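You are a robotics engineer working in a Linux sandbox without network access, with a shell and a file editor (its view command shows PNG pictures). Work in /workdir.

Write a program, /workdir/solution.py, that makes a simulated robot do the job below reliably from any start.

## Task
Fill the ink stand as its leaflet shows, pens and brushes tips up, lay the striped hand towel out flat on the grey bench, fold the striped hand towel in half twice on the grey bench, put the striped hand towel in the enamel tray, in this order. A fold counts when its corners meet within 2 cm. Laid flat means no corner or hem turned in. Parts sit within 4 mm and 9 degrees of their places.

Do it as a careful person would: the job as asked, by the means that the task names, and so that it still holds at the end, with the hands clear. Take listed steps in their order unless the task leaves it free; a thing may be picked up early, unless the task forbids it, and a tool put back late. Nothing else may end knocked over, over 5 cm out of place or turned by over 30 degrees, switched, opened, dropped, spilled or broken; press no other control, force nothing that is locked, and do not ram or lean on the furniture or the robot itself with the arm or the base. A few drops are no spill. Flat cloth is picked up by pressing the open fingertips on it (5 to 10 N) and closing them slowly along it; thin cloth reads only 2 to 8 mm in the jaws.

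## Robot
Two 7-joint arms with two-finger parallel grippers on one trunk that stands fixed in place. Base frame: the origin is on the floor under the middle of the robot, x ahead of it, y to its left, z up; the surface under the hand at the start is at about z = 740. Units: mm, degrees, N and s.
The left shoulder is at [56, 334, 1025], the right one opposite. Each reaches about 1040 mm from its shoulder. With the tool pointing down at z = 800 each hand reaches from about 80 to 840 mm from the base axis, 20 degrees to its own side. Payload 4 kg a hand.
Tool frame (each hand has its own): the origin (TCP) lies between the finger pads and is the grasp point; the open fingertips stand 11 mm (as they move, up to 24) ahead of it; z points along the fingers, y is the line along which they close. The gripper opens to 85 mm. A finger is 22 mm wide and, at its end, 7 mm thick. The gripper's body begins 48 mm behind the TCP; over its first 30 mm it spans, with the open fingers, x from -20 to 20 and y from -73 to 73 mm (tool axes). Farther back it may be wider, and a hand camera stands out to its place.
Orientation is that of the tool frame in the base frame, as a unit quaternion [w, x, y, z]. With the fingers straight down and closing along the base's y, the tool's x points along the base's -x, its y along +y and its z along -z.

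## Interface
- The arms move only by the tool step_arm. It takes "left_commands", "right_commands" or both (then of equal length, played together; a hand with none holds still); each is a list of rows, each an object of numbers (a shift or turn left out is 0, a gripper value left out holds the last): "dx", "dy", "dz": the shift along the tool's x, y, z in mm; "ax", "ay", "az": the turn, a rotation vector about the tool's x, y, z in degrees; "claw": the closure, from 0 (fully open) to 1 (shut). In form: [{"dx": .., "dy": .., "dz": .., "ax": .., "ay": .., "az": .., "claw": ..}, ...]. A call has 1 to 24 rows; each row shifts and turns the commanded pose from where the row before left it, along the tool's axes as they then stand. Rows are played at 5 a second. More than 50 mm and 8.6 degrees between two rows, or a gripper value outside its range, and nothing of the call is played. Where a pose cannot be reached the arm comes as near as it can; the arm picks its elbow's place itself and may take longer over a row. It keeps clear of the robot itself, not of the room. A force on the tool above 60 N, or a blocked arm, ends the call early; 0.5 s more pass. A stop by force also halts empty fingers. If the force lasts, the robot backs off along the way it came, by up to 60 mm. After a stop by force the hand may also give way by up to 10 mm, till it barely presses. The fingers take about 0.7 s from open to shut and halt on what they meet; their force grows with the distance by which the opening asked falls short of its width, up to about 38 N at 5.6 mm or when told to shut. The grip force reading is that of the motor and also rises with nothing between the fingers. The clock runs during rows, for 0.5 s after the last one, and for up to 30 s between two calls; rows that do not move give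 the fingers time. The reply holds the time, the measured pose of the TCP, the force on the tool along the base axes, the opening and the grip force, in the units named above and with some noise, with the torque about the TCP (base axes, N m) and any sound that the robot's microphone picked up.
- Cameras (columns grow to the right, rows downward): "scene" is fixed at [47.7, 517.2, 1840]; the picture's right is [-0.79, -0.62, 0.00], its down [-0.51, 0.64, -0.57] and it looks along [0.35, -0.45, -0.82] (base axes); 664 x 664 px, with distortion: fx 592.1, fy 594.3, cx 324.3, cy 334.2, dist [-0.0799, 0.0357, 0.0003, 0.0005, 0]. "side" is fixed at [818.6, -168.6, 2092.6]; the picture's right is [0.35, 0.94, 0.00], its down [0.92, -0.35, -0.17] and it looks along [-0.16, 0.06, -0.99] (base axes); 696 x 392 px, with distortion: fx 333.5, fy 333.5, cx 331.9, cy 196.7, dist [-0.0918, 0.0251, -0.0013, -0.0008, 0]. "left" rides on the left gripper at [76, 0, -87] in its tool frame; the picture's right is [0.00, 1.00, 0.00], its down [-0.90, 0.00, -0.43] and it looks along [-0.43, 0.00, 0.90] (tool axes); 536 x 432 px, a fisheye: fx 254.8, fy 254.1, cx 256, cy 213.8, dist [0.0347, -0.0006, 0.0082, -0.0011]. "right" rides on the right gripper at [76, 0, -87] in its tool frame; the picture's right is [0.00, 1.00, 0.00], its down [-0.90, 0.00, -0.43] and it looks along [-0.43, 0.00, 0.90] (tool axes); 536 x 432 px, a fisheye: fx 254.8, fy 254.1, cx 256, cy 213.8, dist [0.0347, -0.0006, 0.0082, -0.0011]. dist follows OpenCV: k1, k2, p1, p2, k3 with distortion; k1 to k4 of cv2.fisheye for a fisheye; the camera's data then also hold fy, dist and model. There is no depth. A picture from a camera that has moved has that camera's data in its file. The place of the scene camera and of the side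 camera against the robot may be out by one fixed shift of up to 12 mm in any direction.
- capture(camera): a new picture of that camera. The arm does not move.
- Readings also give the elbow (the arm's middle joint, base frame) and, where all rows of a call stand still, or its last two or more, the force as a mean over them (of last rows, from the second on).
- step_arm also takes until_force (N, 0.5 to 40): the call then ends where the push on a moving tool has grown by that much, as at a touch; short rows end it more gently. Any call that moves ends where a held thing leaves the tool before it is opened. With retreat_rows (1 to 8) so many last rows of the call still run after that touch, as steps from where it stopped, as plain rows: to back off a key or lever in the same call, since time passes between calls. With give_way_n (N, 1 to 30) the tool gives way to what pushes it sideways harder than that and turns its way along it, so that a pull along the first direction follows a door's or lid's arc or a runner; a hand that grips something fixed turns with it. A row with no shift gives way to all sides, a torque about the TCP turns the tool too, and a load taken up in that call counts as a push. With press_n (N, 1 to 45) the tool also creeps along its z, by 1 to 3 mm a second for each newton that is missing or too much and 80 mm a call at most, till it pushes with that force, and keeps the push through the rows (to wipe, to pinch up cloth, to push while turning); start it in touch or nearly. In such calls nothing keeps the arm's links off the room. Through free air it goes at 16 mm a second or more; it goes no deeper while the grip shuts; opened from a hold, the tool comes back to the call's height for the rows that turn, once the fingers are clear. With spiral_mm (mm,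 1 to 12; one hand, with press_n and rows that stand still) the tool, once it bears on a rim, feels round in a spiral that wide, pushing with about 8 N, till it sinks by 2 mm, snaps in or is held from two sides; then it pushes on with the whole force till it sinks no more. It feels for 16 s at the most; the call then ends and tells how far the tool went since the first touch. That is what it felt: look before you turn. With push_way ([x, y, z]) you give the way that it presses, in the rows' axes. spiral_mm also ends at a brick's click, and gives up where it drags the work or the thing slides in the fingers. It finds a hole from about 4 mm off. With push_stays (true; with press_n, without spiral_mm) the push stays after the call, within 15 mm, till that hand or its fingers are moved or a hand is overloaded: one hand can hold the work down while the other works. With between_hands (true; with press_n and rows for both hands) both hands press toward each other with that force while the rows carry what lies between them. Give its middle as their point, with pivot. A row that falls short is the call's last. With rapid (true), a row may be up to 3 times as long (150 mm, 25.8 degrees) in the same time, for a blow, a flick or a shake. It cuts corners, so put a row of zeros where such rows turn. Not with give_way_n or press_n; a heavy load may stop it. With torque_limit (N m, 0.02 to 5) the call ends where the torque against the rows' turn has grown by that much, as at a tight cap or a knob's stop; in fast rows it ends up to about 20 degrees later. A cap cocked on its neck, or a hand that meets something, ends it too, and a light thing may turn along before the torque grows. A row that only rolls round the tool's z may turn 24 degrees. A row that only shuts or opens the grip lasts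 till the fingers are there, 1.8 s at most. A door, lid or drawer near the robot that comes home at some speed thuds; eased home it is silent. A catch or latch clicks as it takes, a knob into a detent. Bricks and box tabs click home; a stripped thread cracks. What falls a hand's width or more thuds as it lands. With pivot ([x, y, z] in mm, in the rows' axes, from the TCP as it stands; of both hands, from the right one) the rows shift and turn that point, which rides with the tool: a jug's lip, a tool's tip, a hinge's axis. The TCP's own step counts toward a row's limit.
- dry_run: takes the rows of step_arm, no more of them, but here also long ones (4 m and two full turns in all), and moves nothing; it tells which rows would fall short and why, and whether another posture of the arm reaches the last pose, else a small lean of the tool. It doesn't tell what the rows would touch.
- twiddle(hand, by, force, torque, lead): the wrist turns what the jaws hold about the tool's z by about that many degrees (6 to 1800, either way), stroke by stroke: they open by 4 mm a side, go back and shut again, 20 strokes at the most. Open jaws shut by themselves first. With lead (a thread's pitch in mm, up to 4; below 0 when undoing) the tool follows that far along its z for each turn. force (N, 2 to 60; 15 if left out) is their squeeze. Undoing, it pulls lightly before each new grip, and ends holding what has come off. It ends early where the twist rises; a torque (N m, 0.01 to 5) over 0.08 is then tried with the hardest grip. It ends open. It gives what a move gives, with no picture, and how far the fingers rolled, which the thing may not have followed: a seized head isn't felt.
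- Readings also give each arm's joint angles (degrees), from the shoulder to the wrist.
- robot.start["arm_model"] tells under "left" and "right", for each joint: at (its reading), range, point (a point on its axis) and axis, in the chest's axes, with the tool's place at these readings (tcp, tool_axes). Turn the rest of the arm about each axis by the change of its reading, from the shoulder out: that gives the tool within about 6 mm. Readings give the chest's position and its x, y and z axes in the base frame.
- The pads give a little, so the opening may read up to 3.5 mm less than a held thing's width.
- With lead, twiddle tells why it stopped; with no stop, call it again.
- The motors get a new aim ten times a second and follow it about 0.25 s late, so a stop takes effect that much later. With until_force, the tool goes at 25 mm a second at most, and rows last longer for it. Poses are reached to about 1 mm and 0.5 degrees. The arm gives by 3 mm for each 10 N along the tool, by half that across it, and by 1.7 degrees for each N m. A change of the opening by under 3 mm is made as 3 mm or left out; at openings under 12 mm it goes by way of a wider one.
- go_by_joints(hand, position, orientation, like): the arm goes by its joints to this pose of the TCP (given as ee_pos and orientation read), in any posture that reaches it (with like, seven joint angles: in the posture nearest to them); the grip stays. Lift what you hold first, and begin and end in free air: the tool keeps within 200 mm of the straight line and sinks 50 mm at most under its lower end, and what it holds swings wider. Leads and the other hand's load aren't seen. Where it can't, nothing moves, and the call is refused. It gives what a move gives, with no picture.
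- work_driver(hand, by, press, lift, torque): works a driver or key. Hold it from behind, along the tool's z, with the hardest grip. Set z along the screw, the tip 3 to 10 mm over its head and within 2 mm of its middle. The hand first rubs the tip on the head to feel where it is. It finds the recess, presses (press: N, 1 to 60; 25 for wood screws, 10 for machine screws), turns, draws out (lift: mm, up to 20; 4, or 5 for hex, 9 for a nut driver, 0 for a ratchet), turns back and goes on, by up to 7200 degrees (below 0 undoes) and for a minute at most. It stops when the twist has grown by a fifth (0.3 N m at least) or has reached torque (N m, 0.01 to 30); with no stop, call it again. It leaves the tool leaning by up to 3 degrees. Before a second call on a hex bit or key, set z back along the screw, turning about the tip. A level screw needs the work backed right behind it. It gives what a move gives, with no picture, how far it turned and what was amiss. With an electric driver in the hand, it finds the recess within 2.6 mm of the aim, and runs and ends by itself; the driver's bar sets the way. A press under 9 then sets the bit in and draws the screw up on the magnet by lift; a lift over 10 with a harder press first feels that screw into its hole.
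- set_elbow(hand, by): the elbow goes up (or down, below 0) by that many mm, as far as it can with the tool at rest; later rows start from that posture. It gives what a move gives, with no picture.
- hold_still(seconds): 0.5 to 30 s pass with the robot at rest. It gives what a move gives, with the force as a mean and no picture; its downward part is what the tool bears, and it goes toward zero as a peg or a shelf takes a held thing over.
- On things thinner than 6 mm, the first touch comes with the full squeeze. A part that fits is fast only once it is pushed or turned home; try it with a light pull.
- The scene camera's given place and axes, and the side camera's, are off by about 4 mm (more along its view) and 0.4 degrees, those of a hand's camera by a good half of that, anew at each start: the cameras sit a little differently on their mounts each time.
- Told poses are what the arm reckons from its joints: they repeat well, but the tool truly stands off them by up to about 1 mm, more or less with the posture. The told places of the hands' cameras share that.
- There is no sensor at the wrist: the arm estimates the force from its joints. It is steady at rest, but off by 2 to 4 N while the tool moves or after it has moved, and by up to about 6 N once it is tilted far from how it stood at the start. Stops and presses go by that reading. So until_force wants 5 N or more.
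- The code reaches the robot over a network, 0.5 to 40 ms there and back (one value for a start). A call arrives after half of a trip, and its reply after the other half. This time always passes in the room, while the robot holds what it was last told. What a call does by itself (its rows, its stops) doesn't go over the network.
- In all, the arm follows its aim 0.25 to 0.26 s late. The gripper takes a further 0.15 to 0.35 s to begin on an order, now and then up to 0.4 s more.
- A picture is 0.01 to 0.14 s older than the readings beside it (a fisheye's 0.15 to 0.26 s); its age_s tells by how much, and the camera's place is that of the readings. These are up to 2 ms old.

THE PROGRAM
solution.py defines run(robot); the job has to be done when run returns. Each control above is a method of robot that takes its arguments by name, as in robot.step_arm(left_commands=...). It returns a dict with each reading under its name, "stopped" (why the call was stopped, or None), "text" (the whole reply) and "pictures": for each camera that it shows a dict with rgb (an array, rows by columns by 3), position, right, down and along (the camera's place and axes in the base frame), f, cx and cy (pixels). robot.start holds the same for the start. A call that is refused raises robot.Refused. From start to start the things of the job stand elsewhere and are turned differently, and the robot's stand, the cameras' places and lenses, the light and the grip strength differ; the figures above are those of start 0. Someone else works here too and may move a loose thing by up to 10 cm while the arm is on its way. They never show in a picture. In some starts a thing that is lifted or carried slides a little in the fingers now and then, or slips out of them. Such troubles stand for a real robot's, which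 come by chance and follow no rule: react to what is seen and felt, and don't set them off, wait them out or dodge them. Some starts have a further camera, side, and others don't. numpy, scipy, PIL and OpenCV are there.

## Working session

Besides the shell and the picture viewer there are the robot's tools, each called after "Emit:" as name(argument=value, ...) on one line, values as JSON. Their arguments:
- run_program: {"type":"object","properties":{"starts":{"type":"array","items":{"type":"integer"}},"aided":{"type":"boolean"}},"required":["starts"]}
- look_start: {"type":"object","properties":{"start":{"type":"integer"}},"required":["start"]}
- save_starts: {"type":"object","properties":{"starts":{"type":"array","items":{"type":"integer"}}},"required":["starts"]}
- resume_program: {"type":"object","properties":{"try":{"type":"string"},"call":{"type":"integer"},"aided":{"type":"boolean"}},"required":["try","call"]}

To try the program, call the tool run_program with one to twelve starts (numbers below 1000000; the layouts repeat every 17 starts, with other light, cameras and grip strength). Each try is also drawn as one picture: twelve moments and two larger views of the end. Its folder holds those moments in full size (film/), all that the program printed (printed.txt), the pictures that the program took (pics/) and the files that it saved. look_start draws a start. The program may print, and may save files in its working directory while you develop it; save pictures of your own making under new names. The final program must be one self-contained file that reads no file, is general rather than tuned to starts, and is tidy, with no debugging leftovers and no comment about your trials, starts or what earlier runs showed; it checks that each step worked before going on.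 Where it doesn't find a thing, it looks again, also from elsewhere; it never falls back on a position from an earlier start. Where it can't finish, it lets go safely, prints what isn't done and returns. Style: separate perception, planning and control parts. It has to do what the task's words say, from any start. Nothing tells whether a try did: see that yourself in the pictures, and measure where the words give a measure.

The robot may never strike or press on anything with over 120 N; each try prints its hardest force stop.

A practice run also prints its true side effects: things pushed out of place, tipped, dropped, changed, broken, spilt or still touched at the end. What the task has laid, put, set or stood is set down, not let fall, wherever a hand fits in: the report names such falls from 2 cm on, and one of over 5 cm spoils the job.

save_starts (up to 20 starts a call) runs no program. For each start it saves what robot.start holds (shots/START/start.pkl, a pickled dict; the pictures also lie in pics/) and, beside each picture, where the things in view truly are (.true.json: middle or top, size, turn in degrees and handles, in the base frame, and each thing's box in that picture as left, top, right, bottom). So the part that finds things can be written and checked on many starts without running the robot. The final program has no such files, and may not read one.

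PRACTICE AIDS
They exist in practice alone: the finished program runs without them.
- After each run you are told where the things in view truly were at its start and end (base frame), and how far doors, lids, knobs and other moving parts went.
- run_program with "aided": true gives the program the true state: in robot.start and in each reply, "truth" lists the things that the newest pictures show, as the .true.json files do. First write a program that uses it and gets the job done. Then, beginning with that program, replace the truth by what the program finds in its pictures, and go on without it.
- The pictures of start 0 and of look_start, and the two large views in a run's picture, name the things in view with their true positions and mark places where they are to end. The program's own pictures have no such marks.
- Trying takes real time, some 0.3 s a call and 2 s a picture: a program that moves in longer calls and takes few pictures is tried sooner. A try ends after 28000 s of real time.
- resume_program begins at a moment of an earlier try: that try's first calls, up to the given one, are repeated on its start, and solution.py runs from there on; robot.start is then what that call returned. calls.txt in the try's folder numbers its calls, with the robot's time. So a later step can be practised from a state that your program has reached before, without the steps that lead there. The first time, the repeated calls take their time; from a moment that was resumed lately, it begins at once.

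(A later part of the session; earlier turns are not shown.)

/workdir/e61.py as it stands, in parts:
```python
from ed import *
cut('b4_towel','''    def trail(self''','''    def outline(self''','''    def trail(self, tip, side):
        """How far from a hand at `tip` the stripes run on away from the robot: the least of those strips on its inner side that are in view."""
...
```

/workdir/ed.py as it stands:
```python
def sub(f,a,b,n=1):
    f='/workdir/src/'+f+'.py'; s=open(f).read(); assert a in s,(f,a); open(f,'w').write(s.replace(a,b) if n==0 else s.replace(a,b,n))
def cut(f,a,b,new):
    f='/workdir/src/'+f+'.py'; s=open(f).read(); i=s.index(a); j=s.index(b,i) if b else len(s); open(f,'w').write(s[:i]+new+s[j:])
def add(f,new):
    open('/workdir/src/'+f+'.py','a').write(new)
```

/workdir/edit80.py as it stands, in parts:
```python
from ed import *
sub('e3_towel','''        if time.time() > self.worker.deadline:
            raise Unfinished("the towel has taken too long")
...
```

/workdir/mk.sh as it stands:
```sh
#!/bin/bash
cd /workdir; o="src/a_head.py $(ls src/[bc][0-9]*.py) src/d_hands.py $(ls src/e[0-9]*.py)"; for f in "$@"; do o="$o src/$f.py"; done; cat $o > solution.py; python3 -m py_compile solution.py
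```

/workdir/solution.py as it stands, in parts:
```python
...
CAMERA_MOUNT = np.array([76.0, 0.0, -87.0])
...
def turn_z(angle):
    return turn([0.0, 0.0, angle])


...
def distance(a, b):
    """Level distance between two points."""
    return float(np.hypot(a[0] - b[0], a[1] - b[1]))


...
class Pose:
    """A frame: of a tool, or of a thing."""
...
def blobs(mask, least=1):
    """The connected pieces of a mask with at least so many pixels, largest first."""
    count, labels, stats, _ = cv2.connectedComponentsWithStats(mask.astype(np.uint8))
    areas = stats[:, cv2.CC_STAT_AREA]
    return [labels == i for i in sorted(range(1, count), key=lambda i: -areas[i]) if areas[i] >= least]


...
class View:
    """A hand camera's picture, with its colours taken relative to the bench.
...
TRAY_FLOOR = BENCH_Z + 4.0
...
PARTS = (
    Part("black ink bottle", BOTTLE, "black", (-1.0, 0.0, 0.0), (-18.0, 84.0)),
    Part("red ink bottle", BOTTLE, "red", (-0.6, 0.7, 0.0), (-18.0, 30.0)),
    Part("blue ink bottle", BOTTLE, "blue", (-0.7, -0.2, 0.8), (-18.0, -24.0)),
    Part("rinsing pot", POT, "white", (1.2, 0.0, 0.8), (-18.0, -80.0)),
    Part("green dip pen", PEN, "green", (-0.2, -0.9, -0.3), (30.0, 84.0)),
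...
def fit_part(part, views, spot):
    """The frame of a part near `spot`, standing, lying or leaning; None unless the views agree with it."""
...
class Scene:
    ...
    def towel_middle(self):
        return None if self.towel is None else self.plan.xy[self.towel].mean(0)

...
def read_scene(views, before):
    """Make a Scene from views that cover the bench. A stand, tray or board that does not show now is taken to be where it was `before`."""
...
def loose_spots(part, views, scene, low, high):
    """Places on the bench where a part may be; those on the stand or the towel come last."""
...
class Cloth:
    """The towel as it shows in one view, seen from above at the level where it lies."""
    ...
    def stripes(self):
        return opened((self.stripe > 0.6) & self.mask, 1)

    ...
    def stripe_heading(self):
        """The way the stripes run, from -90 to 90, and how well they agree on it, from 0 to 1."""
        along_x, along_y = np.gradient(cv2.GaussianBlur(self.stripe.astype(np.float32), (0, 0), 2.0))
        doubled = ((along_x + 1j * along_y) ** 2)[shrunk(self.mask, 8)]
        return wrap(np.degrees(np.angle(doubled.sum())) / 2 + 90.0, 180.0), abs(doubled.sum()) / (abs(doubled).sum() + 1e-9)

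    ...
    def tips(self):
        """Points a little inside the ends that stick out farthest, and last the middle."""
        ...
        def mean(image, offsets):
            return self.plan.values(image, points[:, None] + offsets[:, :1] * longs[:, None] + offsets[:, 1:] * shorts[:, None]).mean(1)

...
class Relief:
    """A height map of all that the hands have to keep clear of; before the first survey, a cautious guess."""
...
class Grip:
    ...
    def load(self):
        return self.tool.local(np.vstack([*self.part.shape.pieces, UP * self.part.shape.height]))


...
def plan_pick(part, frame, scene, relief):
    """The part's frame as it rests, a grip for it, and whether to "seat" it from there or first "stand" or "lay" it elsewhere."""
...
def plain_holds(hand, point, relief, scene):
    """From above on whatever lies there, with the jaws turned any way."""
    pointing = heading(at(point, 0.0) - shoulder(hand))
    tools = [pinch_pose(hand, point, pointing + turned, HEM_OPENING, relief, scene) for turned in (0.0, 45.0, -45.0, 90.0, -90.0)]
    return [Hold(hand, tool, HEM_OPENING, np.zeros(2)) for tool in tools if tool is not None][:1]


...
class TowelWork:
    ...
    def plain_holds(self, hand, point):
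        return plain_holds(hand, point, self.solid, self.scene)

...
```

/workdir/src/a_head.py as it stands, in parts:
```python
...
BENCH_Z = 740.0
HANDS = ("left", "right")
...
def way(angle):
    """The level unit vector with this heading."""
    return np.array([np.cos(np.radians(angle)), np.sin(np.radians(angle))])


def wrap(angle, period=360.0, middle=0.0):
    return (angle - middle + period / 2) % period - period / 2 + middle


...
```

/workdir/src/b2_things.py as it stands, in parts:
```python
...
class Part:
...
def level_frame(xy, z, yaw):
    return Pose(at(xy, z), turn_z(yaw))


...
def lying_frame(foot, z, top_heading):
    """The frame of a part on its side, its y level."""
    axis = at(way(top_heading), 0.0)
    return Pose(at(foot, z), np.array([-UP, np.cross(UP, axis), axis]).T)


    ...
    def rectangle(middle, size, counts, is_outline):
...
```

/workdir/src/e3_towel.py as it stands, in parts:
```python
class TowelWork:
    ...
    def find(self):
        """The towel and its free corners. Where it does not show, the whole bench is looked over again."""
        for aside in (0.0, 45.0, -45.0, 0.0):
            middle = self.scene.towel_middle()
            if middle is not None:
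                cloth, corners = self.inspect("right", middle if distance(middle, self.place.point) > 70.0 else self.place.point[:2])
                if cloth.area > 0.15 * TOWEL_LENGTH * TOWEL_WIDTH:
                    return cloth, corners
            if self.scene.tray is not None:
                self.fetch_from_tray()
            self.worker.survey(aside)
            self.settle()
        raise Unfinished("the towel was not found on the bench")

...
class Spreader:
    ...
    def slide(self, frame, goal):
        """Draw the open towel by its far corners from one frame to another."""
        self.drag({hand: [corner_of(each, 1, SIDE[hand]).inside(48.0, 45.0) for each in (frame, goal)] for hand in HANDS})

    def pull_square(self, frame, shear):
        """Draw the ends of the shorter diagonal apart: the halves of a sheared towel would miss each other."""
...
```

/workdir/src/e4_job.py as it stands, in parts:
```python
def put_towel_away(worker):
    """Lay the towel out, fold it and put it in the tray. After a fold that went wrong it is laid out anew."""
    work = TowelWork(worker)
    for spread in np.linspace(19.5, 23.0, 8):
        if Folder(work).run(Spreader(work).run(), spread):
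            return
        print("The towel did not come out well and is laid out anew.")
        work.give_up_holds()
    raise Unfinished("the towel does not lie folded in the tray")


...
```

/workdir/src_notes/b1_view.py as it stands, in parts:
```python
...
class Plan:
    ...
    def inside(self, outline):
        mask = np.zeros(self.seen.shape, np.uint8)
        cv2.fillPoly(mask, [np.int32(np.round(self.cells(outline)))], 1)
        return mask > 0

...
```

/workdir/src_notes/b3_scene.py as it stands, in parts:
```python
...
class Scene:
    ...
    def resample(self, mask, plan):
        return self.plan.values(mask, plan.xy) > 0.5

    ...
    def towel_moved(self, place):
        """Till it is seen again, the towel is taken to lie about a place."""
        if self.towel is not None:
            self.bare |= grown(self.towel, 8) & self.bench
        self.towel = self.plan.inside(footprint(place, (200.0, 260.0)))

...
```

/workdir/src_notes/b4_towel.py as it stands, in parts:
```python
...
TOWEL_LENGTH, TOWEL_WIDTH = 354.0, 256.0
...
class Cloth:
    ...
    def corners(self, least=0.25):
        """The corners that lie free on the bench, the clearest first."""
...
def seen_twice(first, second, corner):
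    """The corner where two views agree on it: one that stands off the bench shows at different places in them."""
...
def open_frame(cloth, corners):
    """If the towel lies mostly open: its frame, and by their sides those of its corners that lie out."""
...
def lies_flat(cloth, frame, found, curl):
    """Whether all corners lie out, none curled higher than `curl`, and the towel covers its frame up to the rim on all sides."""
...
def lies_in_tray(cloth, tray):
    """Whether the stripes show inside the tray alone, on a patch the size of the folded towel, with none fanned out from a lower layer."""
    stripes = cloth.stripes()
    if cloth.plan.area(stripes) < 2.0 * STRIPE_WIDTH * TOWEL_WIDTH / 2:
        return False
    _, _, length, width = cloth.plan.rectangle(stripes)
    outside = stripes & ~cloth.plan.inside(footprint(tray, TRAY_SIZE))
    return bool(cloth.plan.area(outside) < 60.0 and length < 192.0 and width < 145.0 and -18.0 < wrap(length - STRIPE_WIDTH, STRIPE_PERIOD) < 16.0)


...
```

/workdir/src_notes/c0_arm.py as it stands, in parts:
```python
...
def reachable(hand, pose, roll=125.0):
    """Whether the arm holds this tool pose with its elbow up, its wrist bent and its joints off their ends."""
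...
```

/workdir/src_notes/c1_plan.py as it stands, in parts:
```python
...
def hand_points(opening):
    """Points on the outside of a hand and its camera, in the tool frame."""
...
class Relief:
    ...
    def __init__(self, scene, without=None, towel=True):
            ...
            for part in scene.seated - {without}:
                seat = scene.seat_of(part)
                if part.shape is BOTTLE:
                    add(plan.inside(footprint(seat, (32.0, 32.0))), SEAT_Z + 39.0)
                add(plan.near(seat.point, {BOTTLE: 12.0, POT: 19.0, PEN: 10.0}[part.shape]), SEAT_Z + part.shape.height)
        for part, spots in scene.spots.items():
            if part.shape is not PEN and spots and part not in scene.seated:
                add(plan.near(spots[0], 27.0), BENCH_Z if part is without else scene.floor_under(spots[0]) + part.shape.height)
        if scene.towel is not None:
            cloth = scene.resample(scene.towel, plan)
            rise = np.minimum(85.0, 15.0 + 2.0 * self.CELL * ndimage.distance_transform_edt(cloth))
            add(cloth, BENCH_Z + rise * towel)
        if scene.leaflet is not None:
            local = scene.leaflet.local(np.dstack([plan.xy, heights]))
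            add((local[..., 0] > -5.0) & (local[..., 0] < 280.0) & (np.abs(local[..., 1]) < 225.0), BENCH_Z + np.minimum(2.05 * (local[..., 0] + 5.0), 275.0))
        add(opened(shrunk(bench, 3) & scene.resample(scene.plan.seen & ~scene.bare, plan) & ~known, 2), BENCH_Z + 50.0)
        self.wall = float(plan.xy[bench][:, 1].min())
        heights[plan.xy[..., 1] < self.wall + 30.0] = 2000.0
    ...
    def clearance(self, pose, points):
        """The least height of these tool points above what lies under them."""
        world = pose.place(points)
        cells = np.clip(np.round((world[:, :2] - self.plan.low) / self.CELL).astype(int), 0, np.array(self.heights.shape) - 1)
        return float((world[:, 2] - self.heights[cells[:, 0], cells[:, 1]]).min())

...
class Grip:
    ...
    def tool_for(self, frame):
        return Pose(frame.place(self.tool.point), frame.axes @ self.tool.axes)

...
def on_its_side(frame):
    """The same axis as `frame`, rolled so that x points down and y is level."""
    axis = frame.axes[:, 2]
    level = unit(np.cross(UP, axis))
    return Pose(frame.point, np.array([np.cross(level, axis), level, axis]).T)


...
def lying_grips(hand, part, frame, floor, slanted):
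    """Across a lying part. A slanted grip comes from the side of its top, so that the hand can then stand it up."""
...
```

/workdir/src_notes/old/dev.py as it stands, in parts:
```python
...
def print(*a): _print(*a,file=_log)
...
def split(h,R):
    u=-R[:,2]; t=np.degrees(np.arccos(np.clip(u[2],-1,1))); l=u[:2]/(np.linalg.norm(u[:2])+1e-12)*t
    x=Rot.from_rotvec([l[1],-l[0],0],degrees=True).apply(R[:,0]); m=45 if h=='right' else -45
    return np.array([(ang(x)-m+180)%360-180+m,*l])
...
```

View /workdir/v/a.jpg

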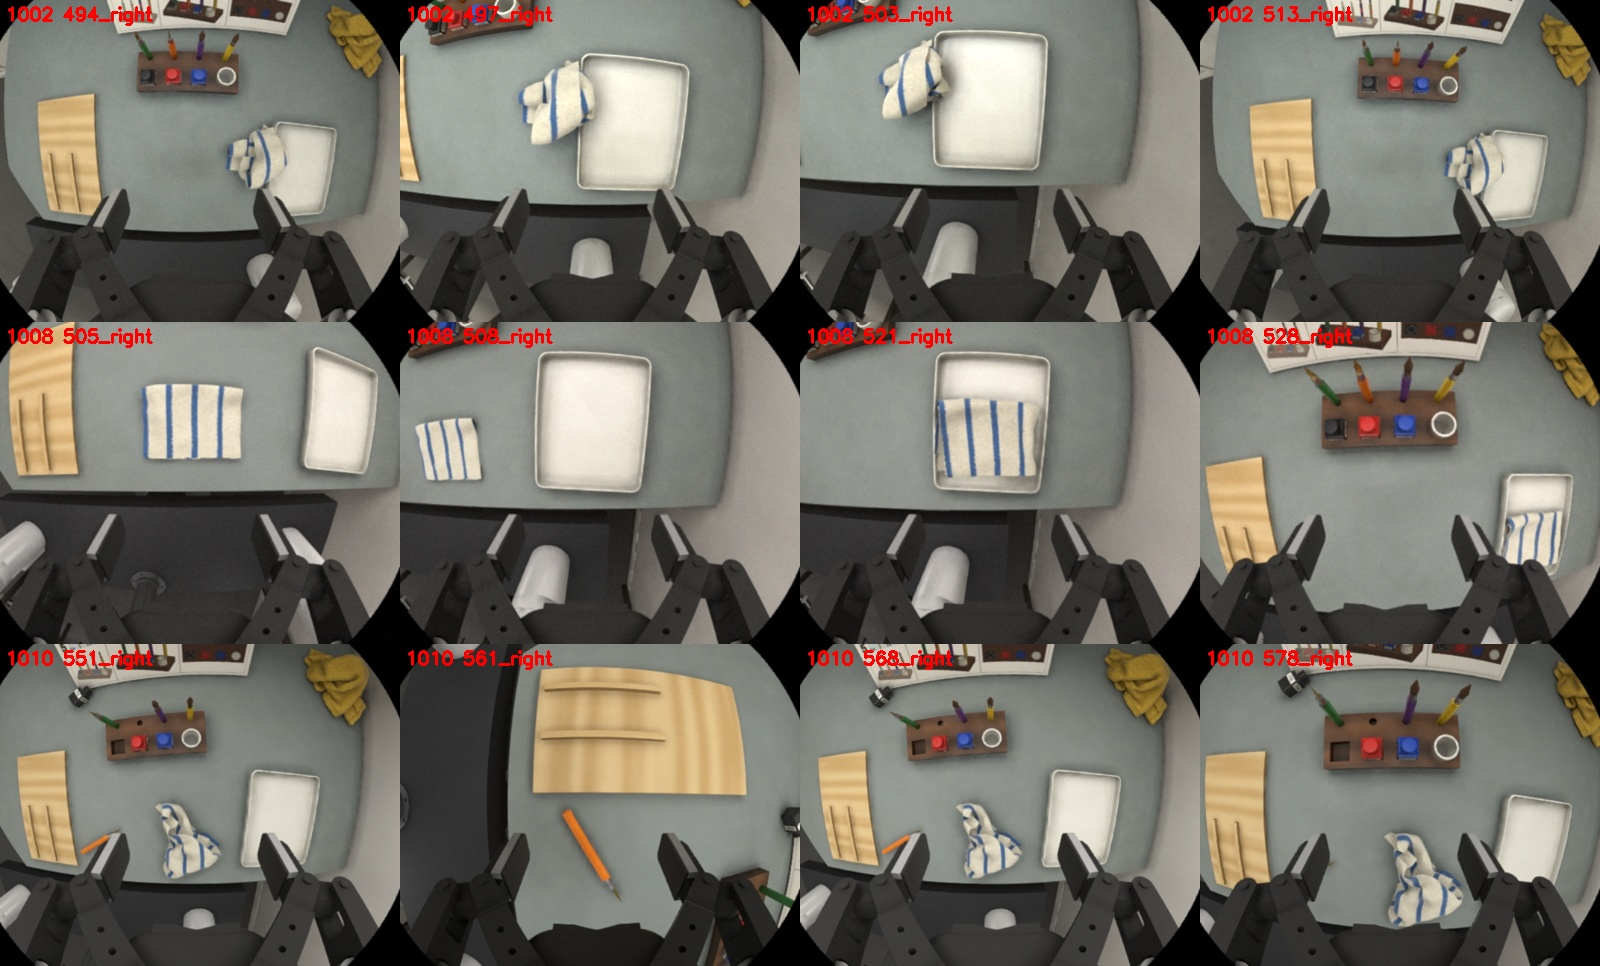

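```bash
cd /workdir; cat > k41.py <<'E'
import sys,glob,json
from solution import *
np.set_printoptions(precision=1,suppress=True)
M=np.array([[0,1,0],[-.9,0,-.43],[-.43,0,.9]]).T; M=M/np.linalg.norm(M,axis=0)
def files(s): return [x for x in sorted(glob.glob('runs/080_start%d/pics/*.png'%s)) if '/000_' not in x]
def view(f,tone=None):
    p=json.load(open(f[:-3]+'json')); p['rgb']=cv2.imread(f)[...,::-1].copy()
    A=np.array([p['right'],p['down'],p['along']]).T@M.T; U,_,Vt=np.linalg.svd(A); A=U@Vt
    return View(p,Pose(np.array(p['position'])-A@CAMERA_MOUNT,A),85.,None,tone)
def scene(s,k):
    F=files(s); i=[j for j,f in enumerate(F) if 'left' in f and j+2<len(F) and json.load(open(f[:-3]+'json'))['position'][2]>1170][k]
    return read_scene([view(f) for f in F[i:i+3]],None)
if sys.argv[1]=='a':
    S=scene(1010,-1); F=files(1010); o=[p for p in PARTS if p.colour=='orange'][0]; b=[p for p in PARTS if p.colour=='black'][0]
    S.seated=set(PARTS)-{o,b}; print('spots',S.spots[o],S.spots[b],flush=True)
    vs=[view(f) for f in F[-7:-5]]; print(F[-7:-5],loose_spots(o,vs[:1],S,np.array([317,-69.])-140,np.array([317,-69.])+140))
    fr=fit_part(o,vs,np.array([317.,-69])); print('fit',fr and (fr.point,fr.axes[:,2]),flush=True)
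    if fr: r=plan_pick(o,fr,S,Relief(S,without=o)); print(r[1] and r[1].hand,r[2])
else:
    S=scene(1002,-1); F=files(1002); m=S.towel_middle(); print('middle',m,[round(Cloth(view(f),S,m).area/354/256,3) for f in F[-6:-4]],flush=True)
    c=Cloth(view(F[-6]),S,m); print(c.tips(),[len(plain_holds('right',p,Relief(S,towel=False),S)) for p in c.tips()],flush=True)
    for s,t in ((1000,(365,-411)),(1004,(359,-486)),(1005,(395,-401)),(1007,(410,-419)),(1008,(364,-427))):
        f=[f for f in files(s)[-5:] if distance(json.load(open(f[:-3]+'json'))['position'],t)<70][-1]; S.tray=S.stand=None; S.front=0; S.behind[:]=False
        c=Cloth(view(f),S,np.array(t,float),TRAY_FLOOR+8,tray=True); A=turn_z(c.stripe_heading()[0])[:2,:2]
        print(s,sorted([(int(q[:,1].mean()),int(q[:,0].min()),int(q[:,0].max()),len(q)) for q in ((c.plan.xy[p]-t)@A for p in blobs(c.stripes(),12))]),flush=True)
E
(timeout 50 python3 k41.py a 2>&1 | tail -8) & (timeout 50 python3 k41.py b 2>&1 | tail -12); wait; grep -n -A28 "^def part_spots" solution.py; sed -n '/^def fit_part/,/^    return pen_tip/p' solution.py
```

```text
spots [array([309.5, -49.7]), array([291. , 159.5])] [array([672.5, -17.5])]
['runs/080_start1010/pics/558_right.png', 'runs/080_start1010/pics/561_right.png'] [array([306.4, -50.4])]
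fit (array([278.9,  -5.9, 748.7]), array([ 0.5, -0.9,  0. ]))
None None
middle [ 396.2 -252.7] [0.129, 0.122]
[array([ 458.2, -287.7]), array([ 338.2, -225.7]), array([ 415.2, -203.7]), array([ 359.2, -282.7]), array([ 395.2, -252.7])] [1, 1, 1, 1, 1]
1000 [(-42, -87, 37, 799), (1, -88, 39, 1089), (46, -86, 40, 1009), (92, -84, 43, 1127)]
1004 [(-78, 15, 20, 14), (-38, -96, 28, 985), (5, -95, 32, 946), (49, -94, 34, 975), (93, -91, 31, 848)]
1005 [(-90, 11, 18, 23), (-87, -88, -54, 222), (-47, -87, 34, 836), (-5, -83, 36, 920), (26, -92, -83, 71), (36, -81, 37, 883), (70, -93, -81, 87)]
1007 [(-57, -90, -64, 109), (-53, -18, 36, 317), (-12, -95, 35, 1138), (31, -98, 34, 1108), (75, -89, 33, 1015)]
1008 [(-50, -100, 28, 776), (-6, -96, 33, 1125), (37, -94, 40, 1058), (82, -94, 43, 1082), (96, -33, 0, 118)]
565:def part_spots(part, views, low, high, hidden):
566-    """Places where a part may be, the likeliest first; `hidden(plan)` masks what is known to be something else."""
567-    plan = Plan(views, low, high, BENCH_Z + {BOTTLE: 35.0, POT: 54.0, PEN: 20.0}[part.shape], 2.0)
568-    free = plan.seen & ~hidden(plan)
569-    if part.shape is POT:
570-        score = rim_contrast(plan) * free
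571-        peaks = (score > 0.12) & (score == ndimage.maximum_filter(score, 15))
572-        return [plan.xy[peaks][index] for index in np.argsort(-score[peaks])]
573-    alike, shade, ranked = coloured(plan, part.colour), plan.tones @ np.float32(part.shade), []
574-    mask = closed(opened(alike & free, 1), 2)
575-    off_stand = ~grown(opened(coloured(plan, "brown"), 5), 8)
576-    cores = [opened(alike & free, 2)] if part.shape is PEN else [opened(mask, 5), opened(mask & off_stand, 3)]
577-    for piece in (piece for whole in [mask] + cores for piece in blobs(whole, 250 / plan.cell ** 2)):
578-        middle, _, length, width = plan.rectangle(piece)
579-        doubt = 3.0 * alike[grown(piece, 5) & ~piece].mean() - shade[piece].mean()
580-        if part.shape is PEN and 45 < length < 190 and width < 30:
581-            ranked.append((doubt + 0.5 * abs(np.log(length / PEN_SHAFT)), middle))
582-        elif part.shape is BOTTLE and length < 85 and width > 20 and alike[grown(piece, 5) & ~piece].mean() < 0.4:
583-            ranked.append((doubt + abs(np.log(plan.area(piece) / 1300.0)), middle))
584-    spots = []
585-    for _, middle in sorted(ranked, key=lambda spot: spot[0]):
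586-        if all(distance(middle, spot) > 20.0 for spot in spots):
587-            spots.append(middle)
588-    return spots
589-
590-
591-def outline_of(shape, pose, view):
592-    """Pixels along the outline of a part in a picture, and the outward normals there."""
593-    hulls = [cv2.convexHull(view.project(pose.place(piece)).astype(np.float32))[:, 0] for piece in shape.pieces]
def fit_part(part, views, spot):
    """The frame of a part near `spot`, standing, lying or leaning; None unless the views agree with it."""
    shape = part.shape
    if shape is POT:
        standing = fit_pot(views, spot)
        if standing is not None:
            return standing
    shades = [view.tones @ np.float32(part.shade) for view in views]
    if shape is PEN:
        plan = Plan.around(views[:1], spot, 90.0, BENCH_Z + 20.0, 1.0)
        pieces = blobs(opened(coloured(plan, part.colour), 3), 300)
        if not pieces:
            return None
        middle, angle, _, _ = plan.rectangle(max(pieces, key=lambda piece: (np.hypot(*plan.tones[piece][:, 1:].T) ** 3).sum()))
        starts = [lying_frame(middle - way(angle) * PEN_SHAFT / 2, BENCH_Z + z, angle) for z in (6.0, 24.0)]
    else:
        starts = [lying_frame(spot - way(angle) * 22.0, BENCH_Z + shape.width / 2 + 2.0, angle) for angle in range(0, 360, 10)]
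        if shape is BOTTLE:
            starts += [level_frame(spot, BENCH_Z + z, angle) for angle in range(0, 90, 6) for z in (0.0, 9.0)]
    rough = sorted((slide_outline(shape, start, views[0], shades[0], 21.0) for start in starts), key=lambda fit: -fit[0])
    contrast, pose = max((settle_outline(shape, start, views, shades, True) for _, start in rough[:3]), key=lambda fit: fit[0])
    if len(views) > 1 and contrast < 0.6:
        more, leaning = settle_outline(shape, pose, views, shades, False)
        if more > contrast + 0.07 and abs(tilt_of(leaning) - tilt_of(pose)) > 7.0:
            contrast, pose = more, leaning
    if contrast < 0.36:
        return None
    return pen_tip_first(views[0], pose) if shape is PEN else pose
```

```bash
cd /workdir; python3 - <<'E'
from ed import *
sub('e3_towel','if cloth.area > 0.15 * TOWEL_LENGTH * TOWEL_WIDTH:','if cloth.area > 0.06 * TOWEL_LENGTH * TOWEL_WIDTH:')
sub('c1_plan','''        if scene.towel is not None:
            cloth = scene.resample(scene.towel, plan)''','''            elif part is without and spots:
                add(plan.near(spots[0], 75.0), BENCH_Z)
        if scene.towel is not None:
            cloth = scene.resample(scene.towel, plan)''')
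sub('b4_towel','STRIPE_PERIOD) < 16.0)','STRIPE_PERIOD) < 10.5)')
sub('e4_job','np.linspace(19.5, 23.0, 8)','np.linspace(19.5, 23.0, 14)')
E
./mk.sh; python3 - <<'E'
s=open('k41.py').read().split("if sys.argv[1]")[0]
s+='''
if sys.argv[1]=='a':
    S=scene(1010,-1); F=files(1010); o=[p for p in PARTS if p.colour=='orange'][0]; b=[p for p in PARTS if p.colour=='black'][0]
    S.seated=set(PARTS)-{o,b}; fr=fit_part(o,[view(f) for f in F[-7:-5]],np.array([317.,-69]))
    r=plan_pick(o,fr,S,Relief(S,without=o)); print('pen',r[1] and r[1].hand,r[2],flush=True)
    near=[f for f in F if distance(json.load(open(f[:-3]+'json'))['position'],(692,-31))<110 and json.load(open(f[:-3]+'json'))['position'][2]<1120]
    print([(f[-13:-4],json.load(open(f[:-3]+'json'))['position']) for f in near][-8:],flush=True)
    for a in (35,125,215,305):
        fr=lying_frame(np.array([692.,-31])-way(a)*27,756.,a); S.spots[b]=[np.array([692.,-31])]; R=Relief(S,without=b,towel=False); r=plan_pick(b,fr,S,R)
        g=[x for h in HANDS for sl in (True,False) for x in lying_grips(h,b,on_its_side(fr),BENCH_Z,sl)]
        print(a,r[1] and r[1].hand,r[2],[(x.hand[0],int(R.clearance(x.tool_for(on_its_side(fr)),hand_points(x.opening)))) for x in g if reachable(x.hand,x.tool_for(on_its_side(fr)))],flush=True)
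else:
    S=scene(1002,-1)
    for s,t,y in ((1000,(365,-411),-3),(1004,(359,-486),-17),(1005,(395,-401),-1),(1007,(410,-419),-16),(1008,(364,-427),-3)):
        f=[f for f in files(s)[-5:] if distance(json.load(open(f[:-3]+'json'))['position'],t)<70][-1]; S.tray=S.stand=None; S.front=0; S.behind[:]=False
        c=Cloth(view(f),S,np.array(t,float),TRAY_FLOOR+8,tray=True); L=c.plan.rectangle(c.stripes())[2:]
        print(s,np.array(L),round(wrap(L[0]-8,44.4),1),lies_in_tray(c,level_frame(t,BENCH_Z,y)),flush=True)
'''
open('k42.py','w').write(s)
E
(timeout 50 python3 k42.py a 2>&1 | tail -8) & (timeout 50 python3 k42.py b 2>&1 | tail -8); wait; for s in 1001 1003 1006 1009 1011; do echo $s $(grep -c . runs/080_start$s/calls.txt); done
```

```text
1000 [150.9 133.6] 9.7 False
1004 [177.3 129.8] -8.3 True
1005 [170.4 130.6] -15.2 True
1007 [140.5 133.9] -0.7 True
1008 [157.4 138.2] 16.2 False
pen right seat
[('/061_left', [732.8, 10.5, 966.9]), ('095_right', [669.8, -20.2, 965.4]), ('099_right', [722.9, 7.7, 965.9]), ('189_right', [606.3, 2.9, 965.6]), ('502_right', [669.9, -15.6, 964.9]), ('505_right', [722.9, 12.5, 964.3]), ('542_right', [670.3, -14.3, 965.1]), ('545_right', [723.6, 14.1, 964.9])]
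35 None None [('r', -70)]
125 None None [('r', -83), ('r', -103), ('r', -103)]
215 None None [('l', -67), ('r', -91)]
305 None None [('r', -89), ('r', -89)]
1001 956
1003 875
1006 834
1009 931
1011 915
```

```bash
cd /workdir; sed -i 's/STRIPE_PERIOD) < 10.5)/STRIPE_PERIOD) < 12.5)/' src/b4_towel.py; ./mk.sh; python3 - <<'E'
import cv2,glob,json,numpy as np
rows=[]
def tile(f,t):
    im=cv2.resize(cv2.imread(f)[30:330,70:450],(160,126),interpolation=cv2.INTER_AREA); cv2.putText(im,t,(2,12),0,.4,(0,0,255),1); return im
def pad(T,n): return np.hstack(T+[np.zeros_like(T[0])]*(n-len(T)))
for s in (1001,1003,1006,1009,1011):
    F=[x for x in sorted(glob.glob('runs/080_start%d/pics/*right.png'%s),key=lambda x:int(x.split('/')[-1].split('_')[0]))]
    J=[json.load(open(f[:-3]+'json')) for f in F]; N=[int(f.split('/')[-1].split('_')[0]) for f in F]
    k=[i for i in range(len(F)) if N[i]>330 and abs(J[i]['position'][2]-1085)<8 and abs(J[i]['right'][1]+1)<.02]
    k=[i for i in k if not(i+1 in k and N[i+1]-N[i]<5)][-22:]
    T=[tile(F[i],'%d %d'%(s,N[i])) for i in k]; rows+=[pad(T[:11],11)]+([pad(T[11:],11)] if len(T)>11 else [])
F=sorted(glob.glob('runs/080_start1010/pics/*t.png')); T=[tile(f,'1010 '+f.split('/')[-1][:5]) for f in F if 50<int(f.split('/')[-1][:3])<100][:11]; rows.append(pad(T,11))
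cv2.imwrite('v/a.jpg',np.vstack(rows))
E
sed -n 52,80p runs/080_start1010/calls.txt | tr '\n' ';' | cut -c1-900
```

```text
52 93.9 s step_arm;53 94.6 s step_arm;54 96.1 s step_arm;55 98.0 s step_arm;56 99.0 s hold_still;57 99.0 s capture;58 100.3 s step_arm;59 101.3 s hold_still;60 101.3 s capture;61 102.3 s step_arm;62 103.3 s hold_still;63 103.3 s capture;64 105.5 s step_arm;65 107.8 s step_arm;66 108.8 s hold_still;67 108.8 s capture;68 109.9 s hold_still;69 109.9 s capture;70 112.3 s step_arm;71 114.3 s step_arm;72 115.3 s hold_still;73 115.3 s capture;74 118.5 s step_arm;75 119.5 s hold_still;76 119.5 s capture;77 120.5 s step_arm;78 121.5 s hold_still;79 121.5 s capture;80 124.5 s step_arm;
```

View /workdir/v/a.jpg

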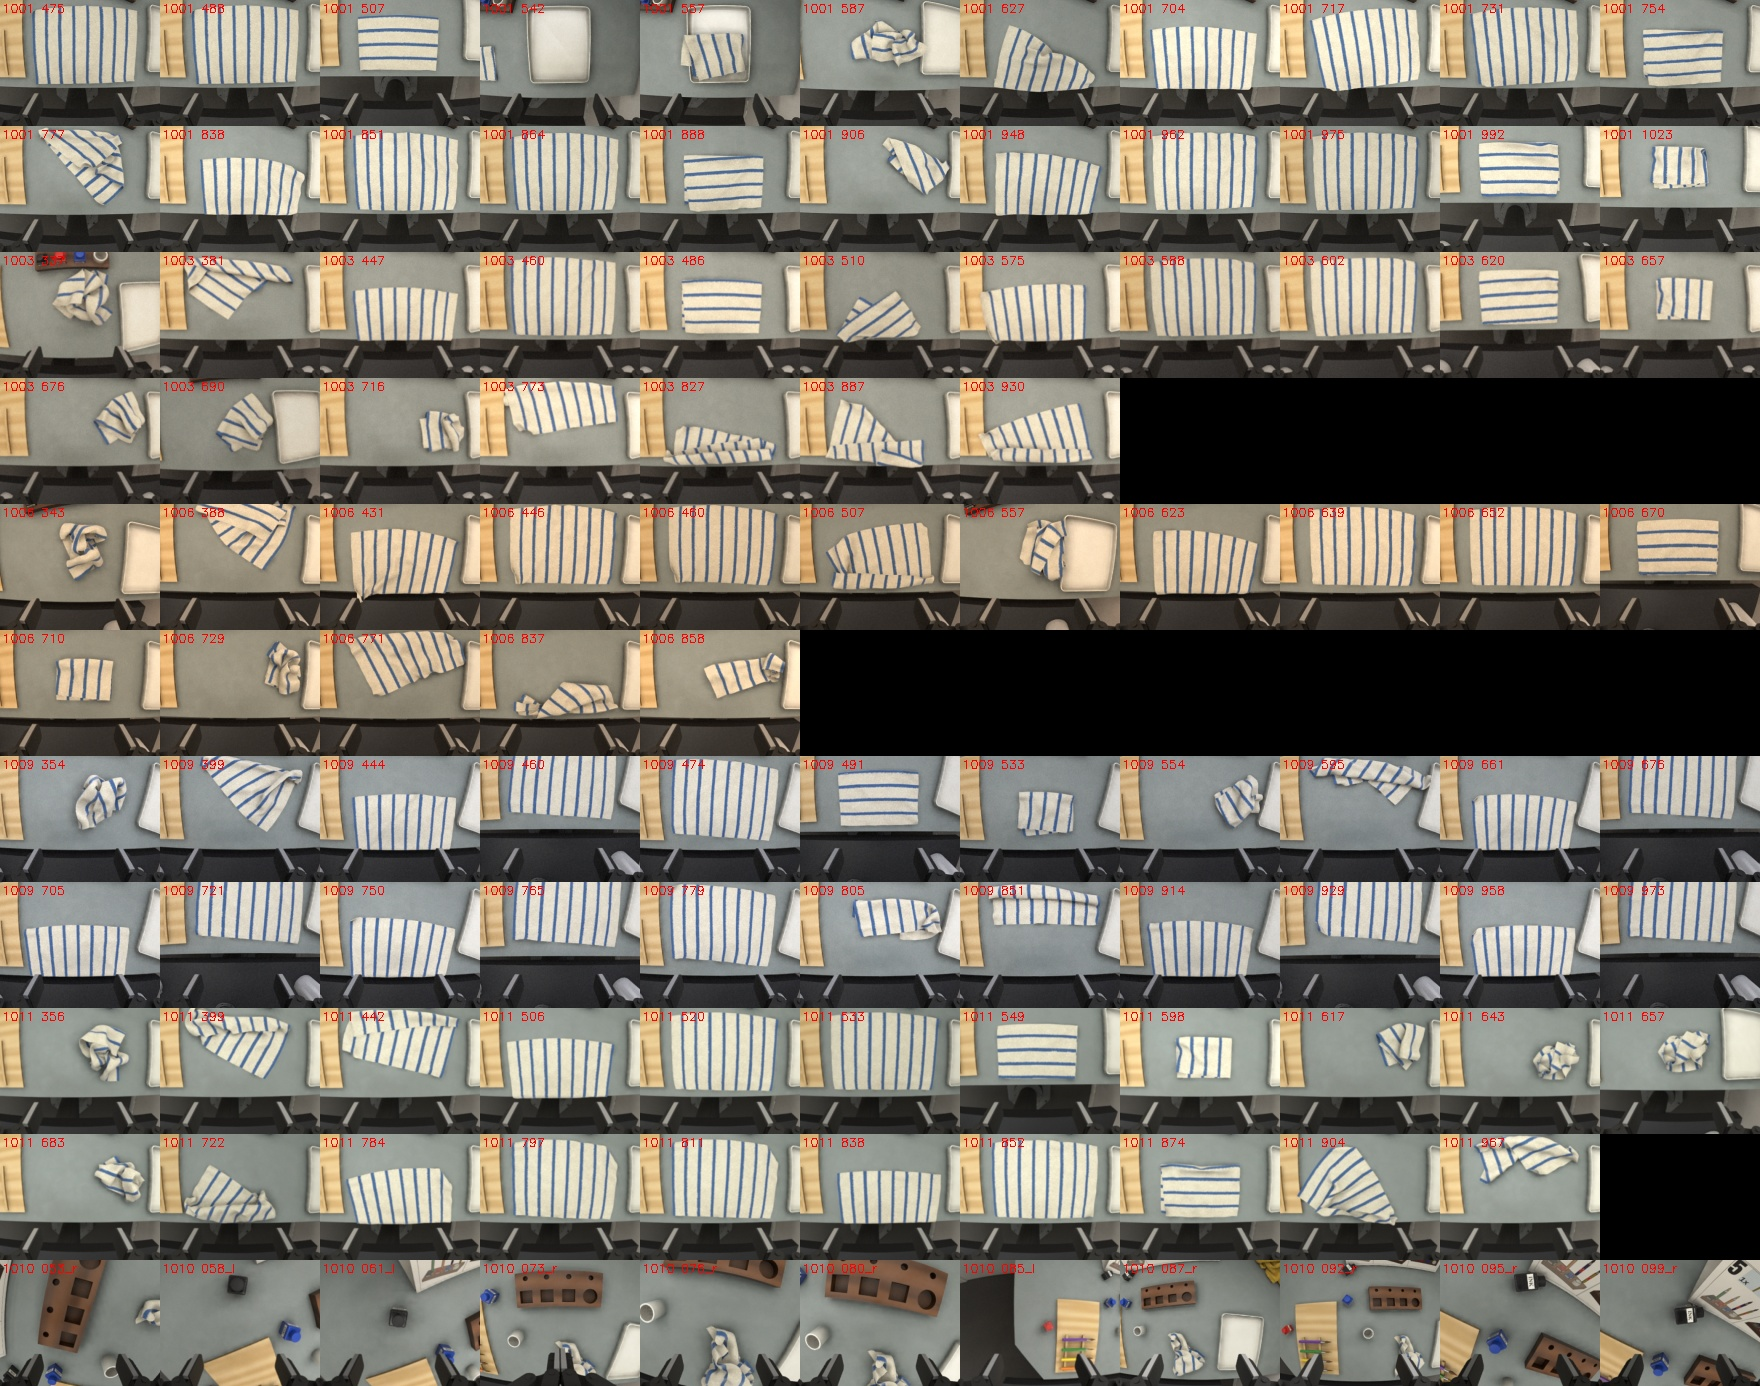

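```bash
cd /workdir; python3 - <<'E'
from ed import *
sub('e3_towel','''.inside(48.0, 45.0) for each in (frame, goal)] for hand in HANDS})
''','''.inside(48.0, 45.0) for each in (frame, goal)] for hand in HANDS})
        self.work.scene.towel_moved(goal)
''')
s=open('k41.py').read().split("if sys.argv[1]")[0]
s+='''
S=scene(1009,-1); F=files(1009)
for n in map(int,sys.argv[1:]):
    i=[j for j,f in enumerate(F) if '/%d_'%n in f][0]; vs=[view(f) for f in F[i-1:i+1]]; m=vs[1].camera.point[:2]+[0,-20]
    cl=[Cloth(v,S,m) for v in vs]; co=sorted([seen_twice(a,b,c) for a,b in zip(cl,cl[::-1]) for c in a.corners()],key=lambda c:-c.score)
    fr,found=open_frame(cl[1],co); print(n,'camera',m,'area %.2f'%(cl[1].area/354/256),fr and fr.point[:2],list(found),fr and lies_flat(cl[1],fr,found,16),flush=True)
'''
open('k43.py','w').write(s)
E
./mk.sh; (timeout 40 python3 k43.py 460 474 676 2>&1 | tail -4) & (timeout 40 python3 k43.py 721 929 973 2>&1 | tail -4); wait
```

```text
721 camera [288.1 -78.5] area 0.03 None [] None
929 camera [292.5 -85.1] area 0.03 None [] None
973 camera [ 283.5 -102.9] area 0.03 None [] None
460 camera [ 292.9 -102.6] area 0.04 None [] None
474 camera [ 367.9 -101. ] area 0.04 None [] None
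676 camera [ 290.  -102.5] area 0.04 None [] None
```

```bash
cd /workdir; sed -i 's/^S=scene(1009,-1); F=files(1009)/S=scene(1009,-1); F=files(1009); tone=view([f for f in F if "right" in f][0]).bench_tone/; s/vs=\[view(f) for f in F\[i-1:i+1\]\]; m=/vs=[view(f,tone) for f in F[i-1:i+1]]; m=/' k43.py; (timeout 40 python3 k43.py 460 474 676 2>&1 | tail -4) & (timeout 40 python3 k43.py 721 929 973 2>&1 | tail -4); wait; python3 sig.py | grep -v values; python3 k11.py; python3 -c "import solution; print('ok')"; diff final_080.py solution.py
```

```text
721 camera [288.1 -78.5] area 0.94 [ 377.9 -100.1] [(1, -1), (-1, 1), (-1, -1)] False
929 camera [292.5 -85.1] area 0.93 [367.2 -98.3] [(1, -1), (-1, -1)] False
973 camera [ 283.5 -102.9] area 0.95 [373.6 -97.6] [(1, -1), (-1, 1), (-1, -1)] False
460 camera [ 292.9 -102.6] area 0.96 [375.2 -98.2] [(1, -1), (-1, 1), (-1, -1)] False
474 camera [ 367.9 -101. ] area 1.00 [ 374.6 -101.4] [(1, 1), (1, -1), (-1, 1), (-1, -1)] True
676 camera [ 290.  -102.5] area 0.96 [371.2 -99.9] [(1, -1), (-1, 1), (-1, -1)] False
unused defs []
unused consts []
odd attrs ['Refused', 'capture', 'fun', 'go_by_joints', 'hold_still', 'step_arm', 'time', 'x']
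ok
1142c1142
<     return bool(cloth.plan.area(outside) < 60.0 and length < 192.0 and width < 145.0 and -18.0 < wrap(length - STRIPE_WIDTH, STRIPE_PERIOD) < 16.0)
---
>     return bool(cloth.plan.area(outside) < 60.0 and length < 192.0 and width < 145.0 and -18.0 < wrap(length - STRIPE_WIDTH, STRIPE_PERIOD) < 12.5)
1327a1328,1329
>             elif part is without and spots:
>                 add(plan.near(spots[0], 75.0), BENCH_Z)
2004c2006
< SECONDS_ALLOWED = 4950.0
---
> SECONDS_ALLOWED = 25000.0
2433c2435
<                 if cloth.area > 0.15 * TOWEL_LENGTH * TOWEL_WIDTH:
---
>                 if cloth.area > 0.06 * TOWEL_LENGTH * TOWEL_WIDTH:
2731a2734
>         self.work.scene.towel_moved(goal)
2859c2862
<     for spread in np.linspace(19.5, 23.0, 8):
---
>     for spread in np.linspace(19.5, 23.0, 14):
```

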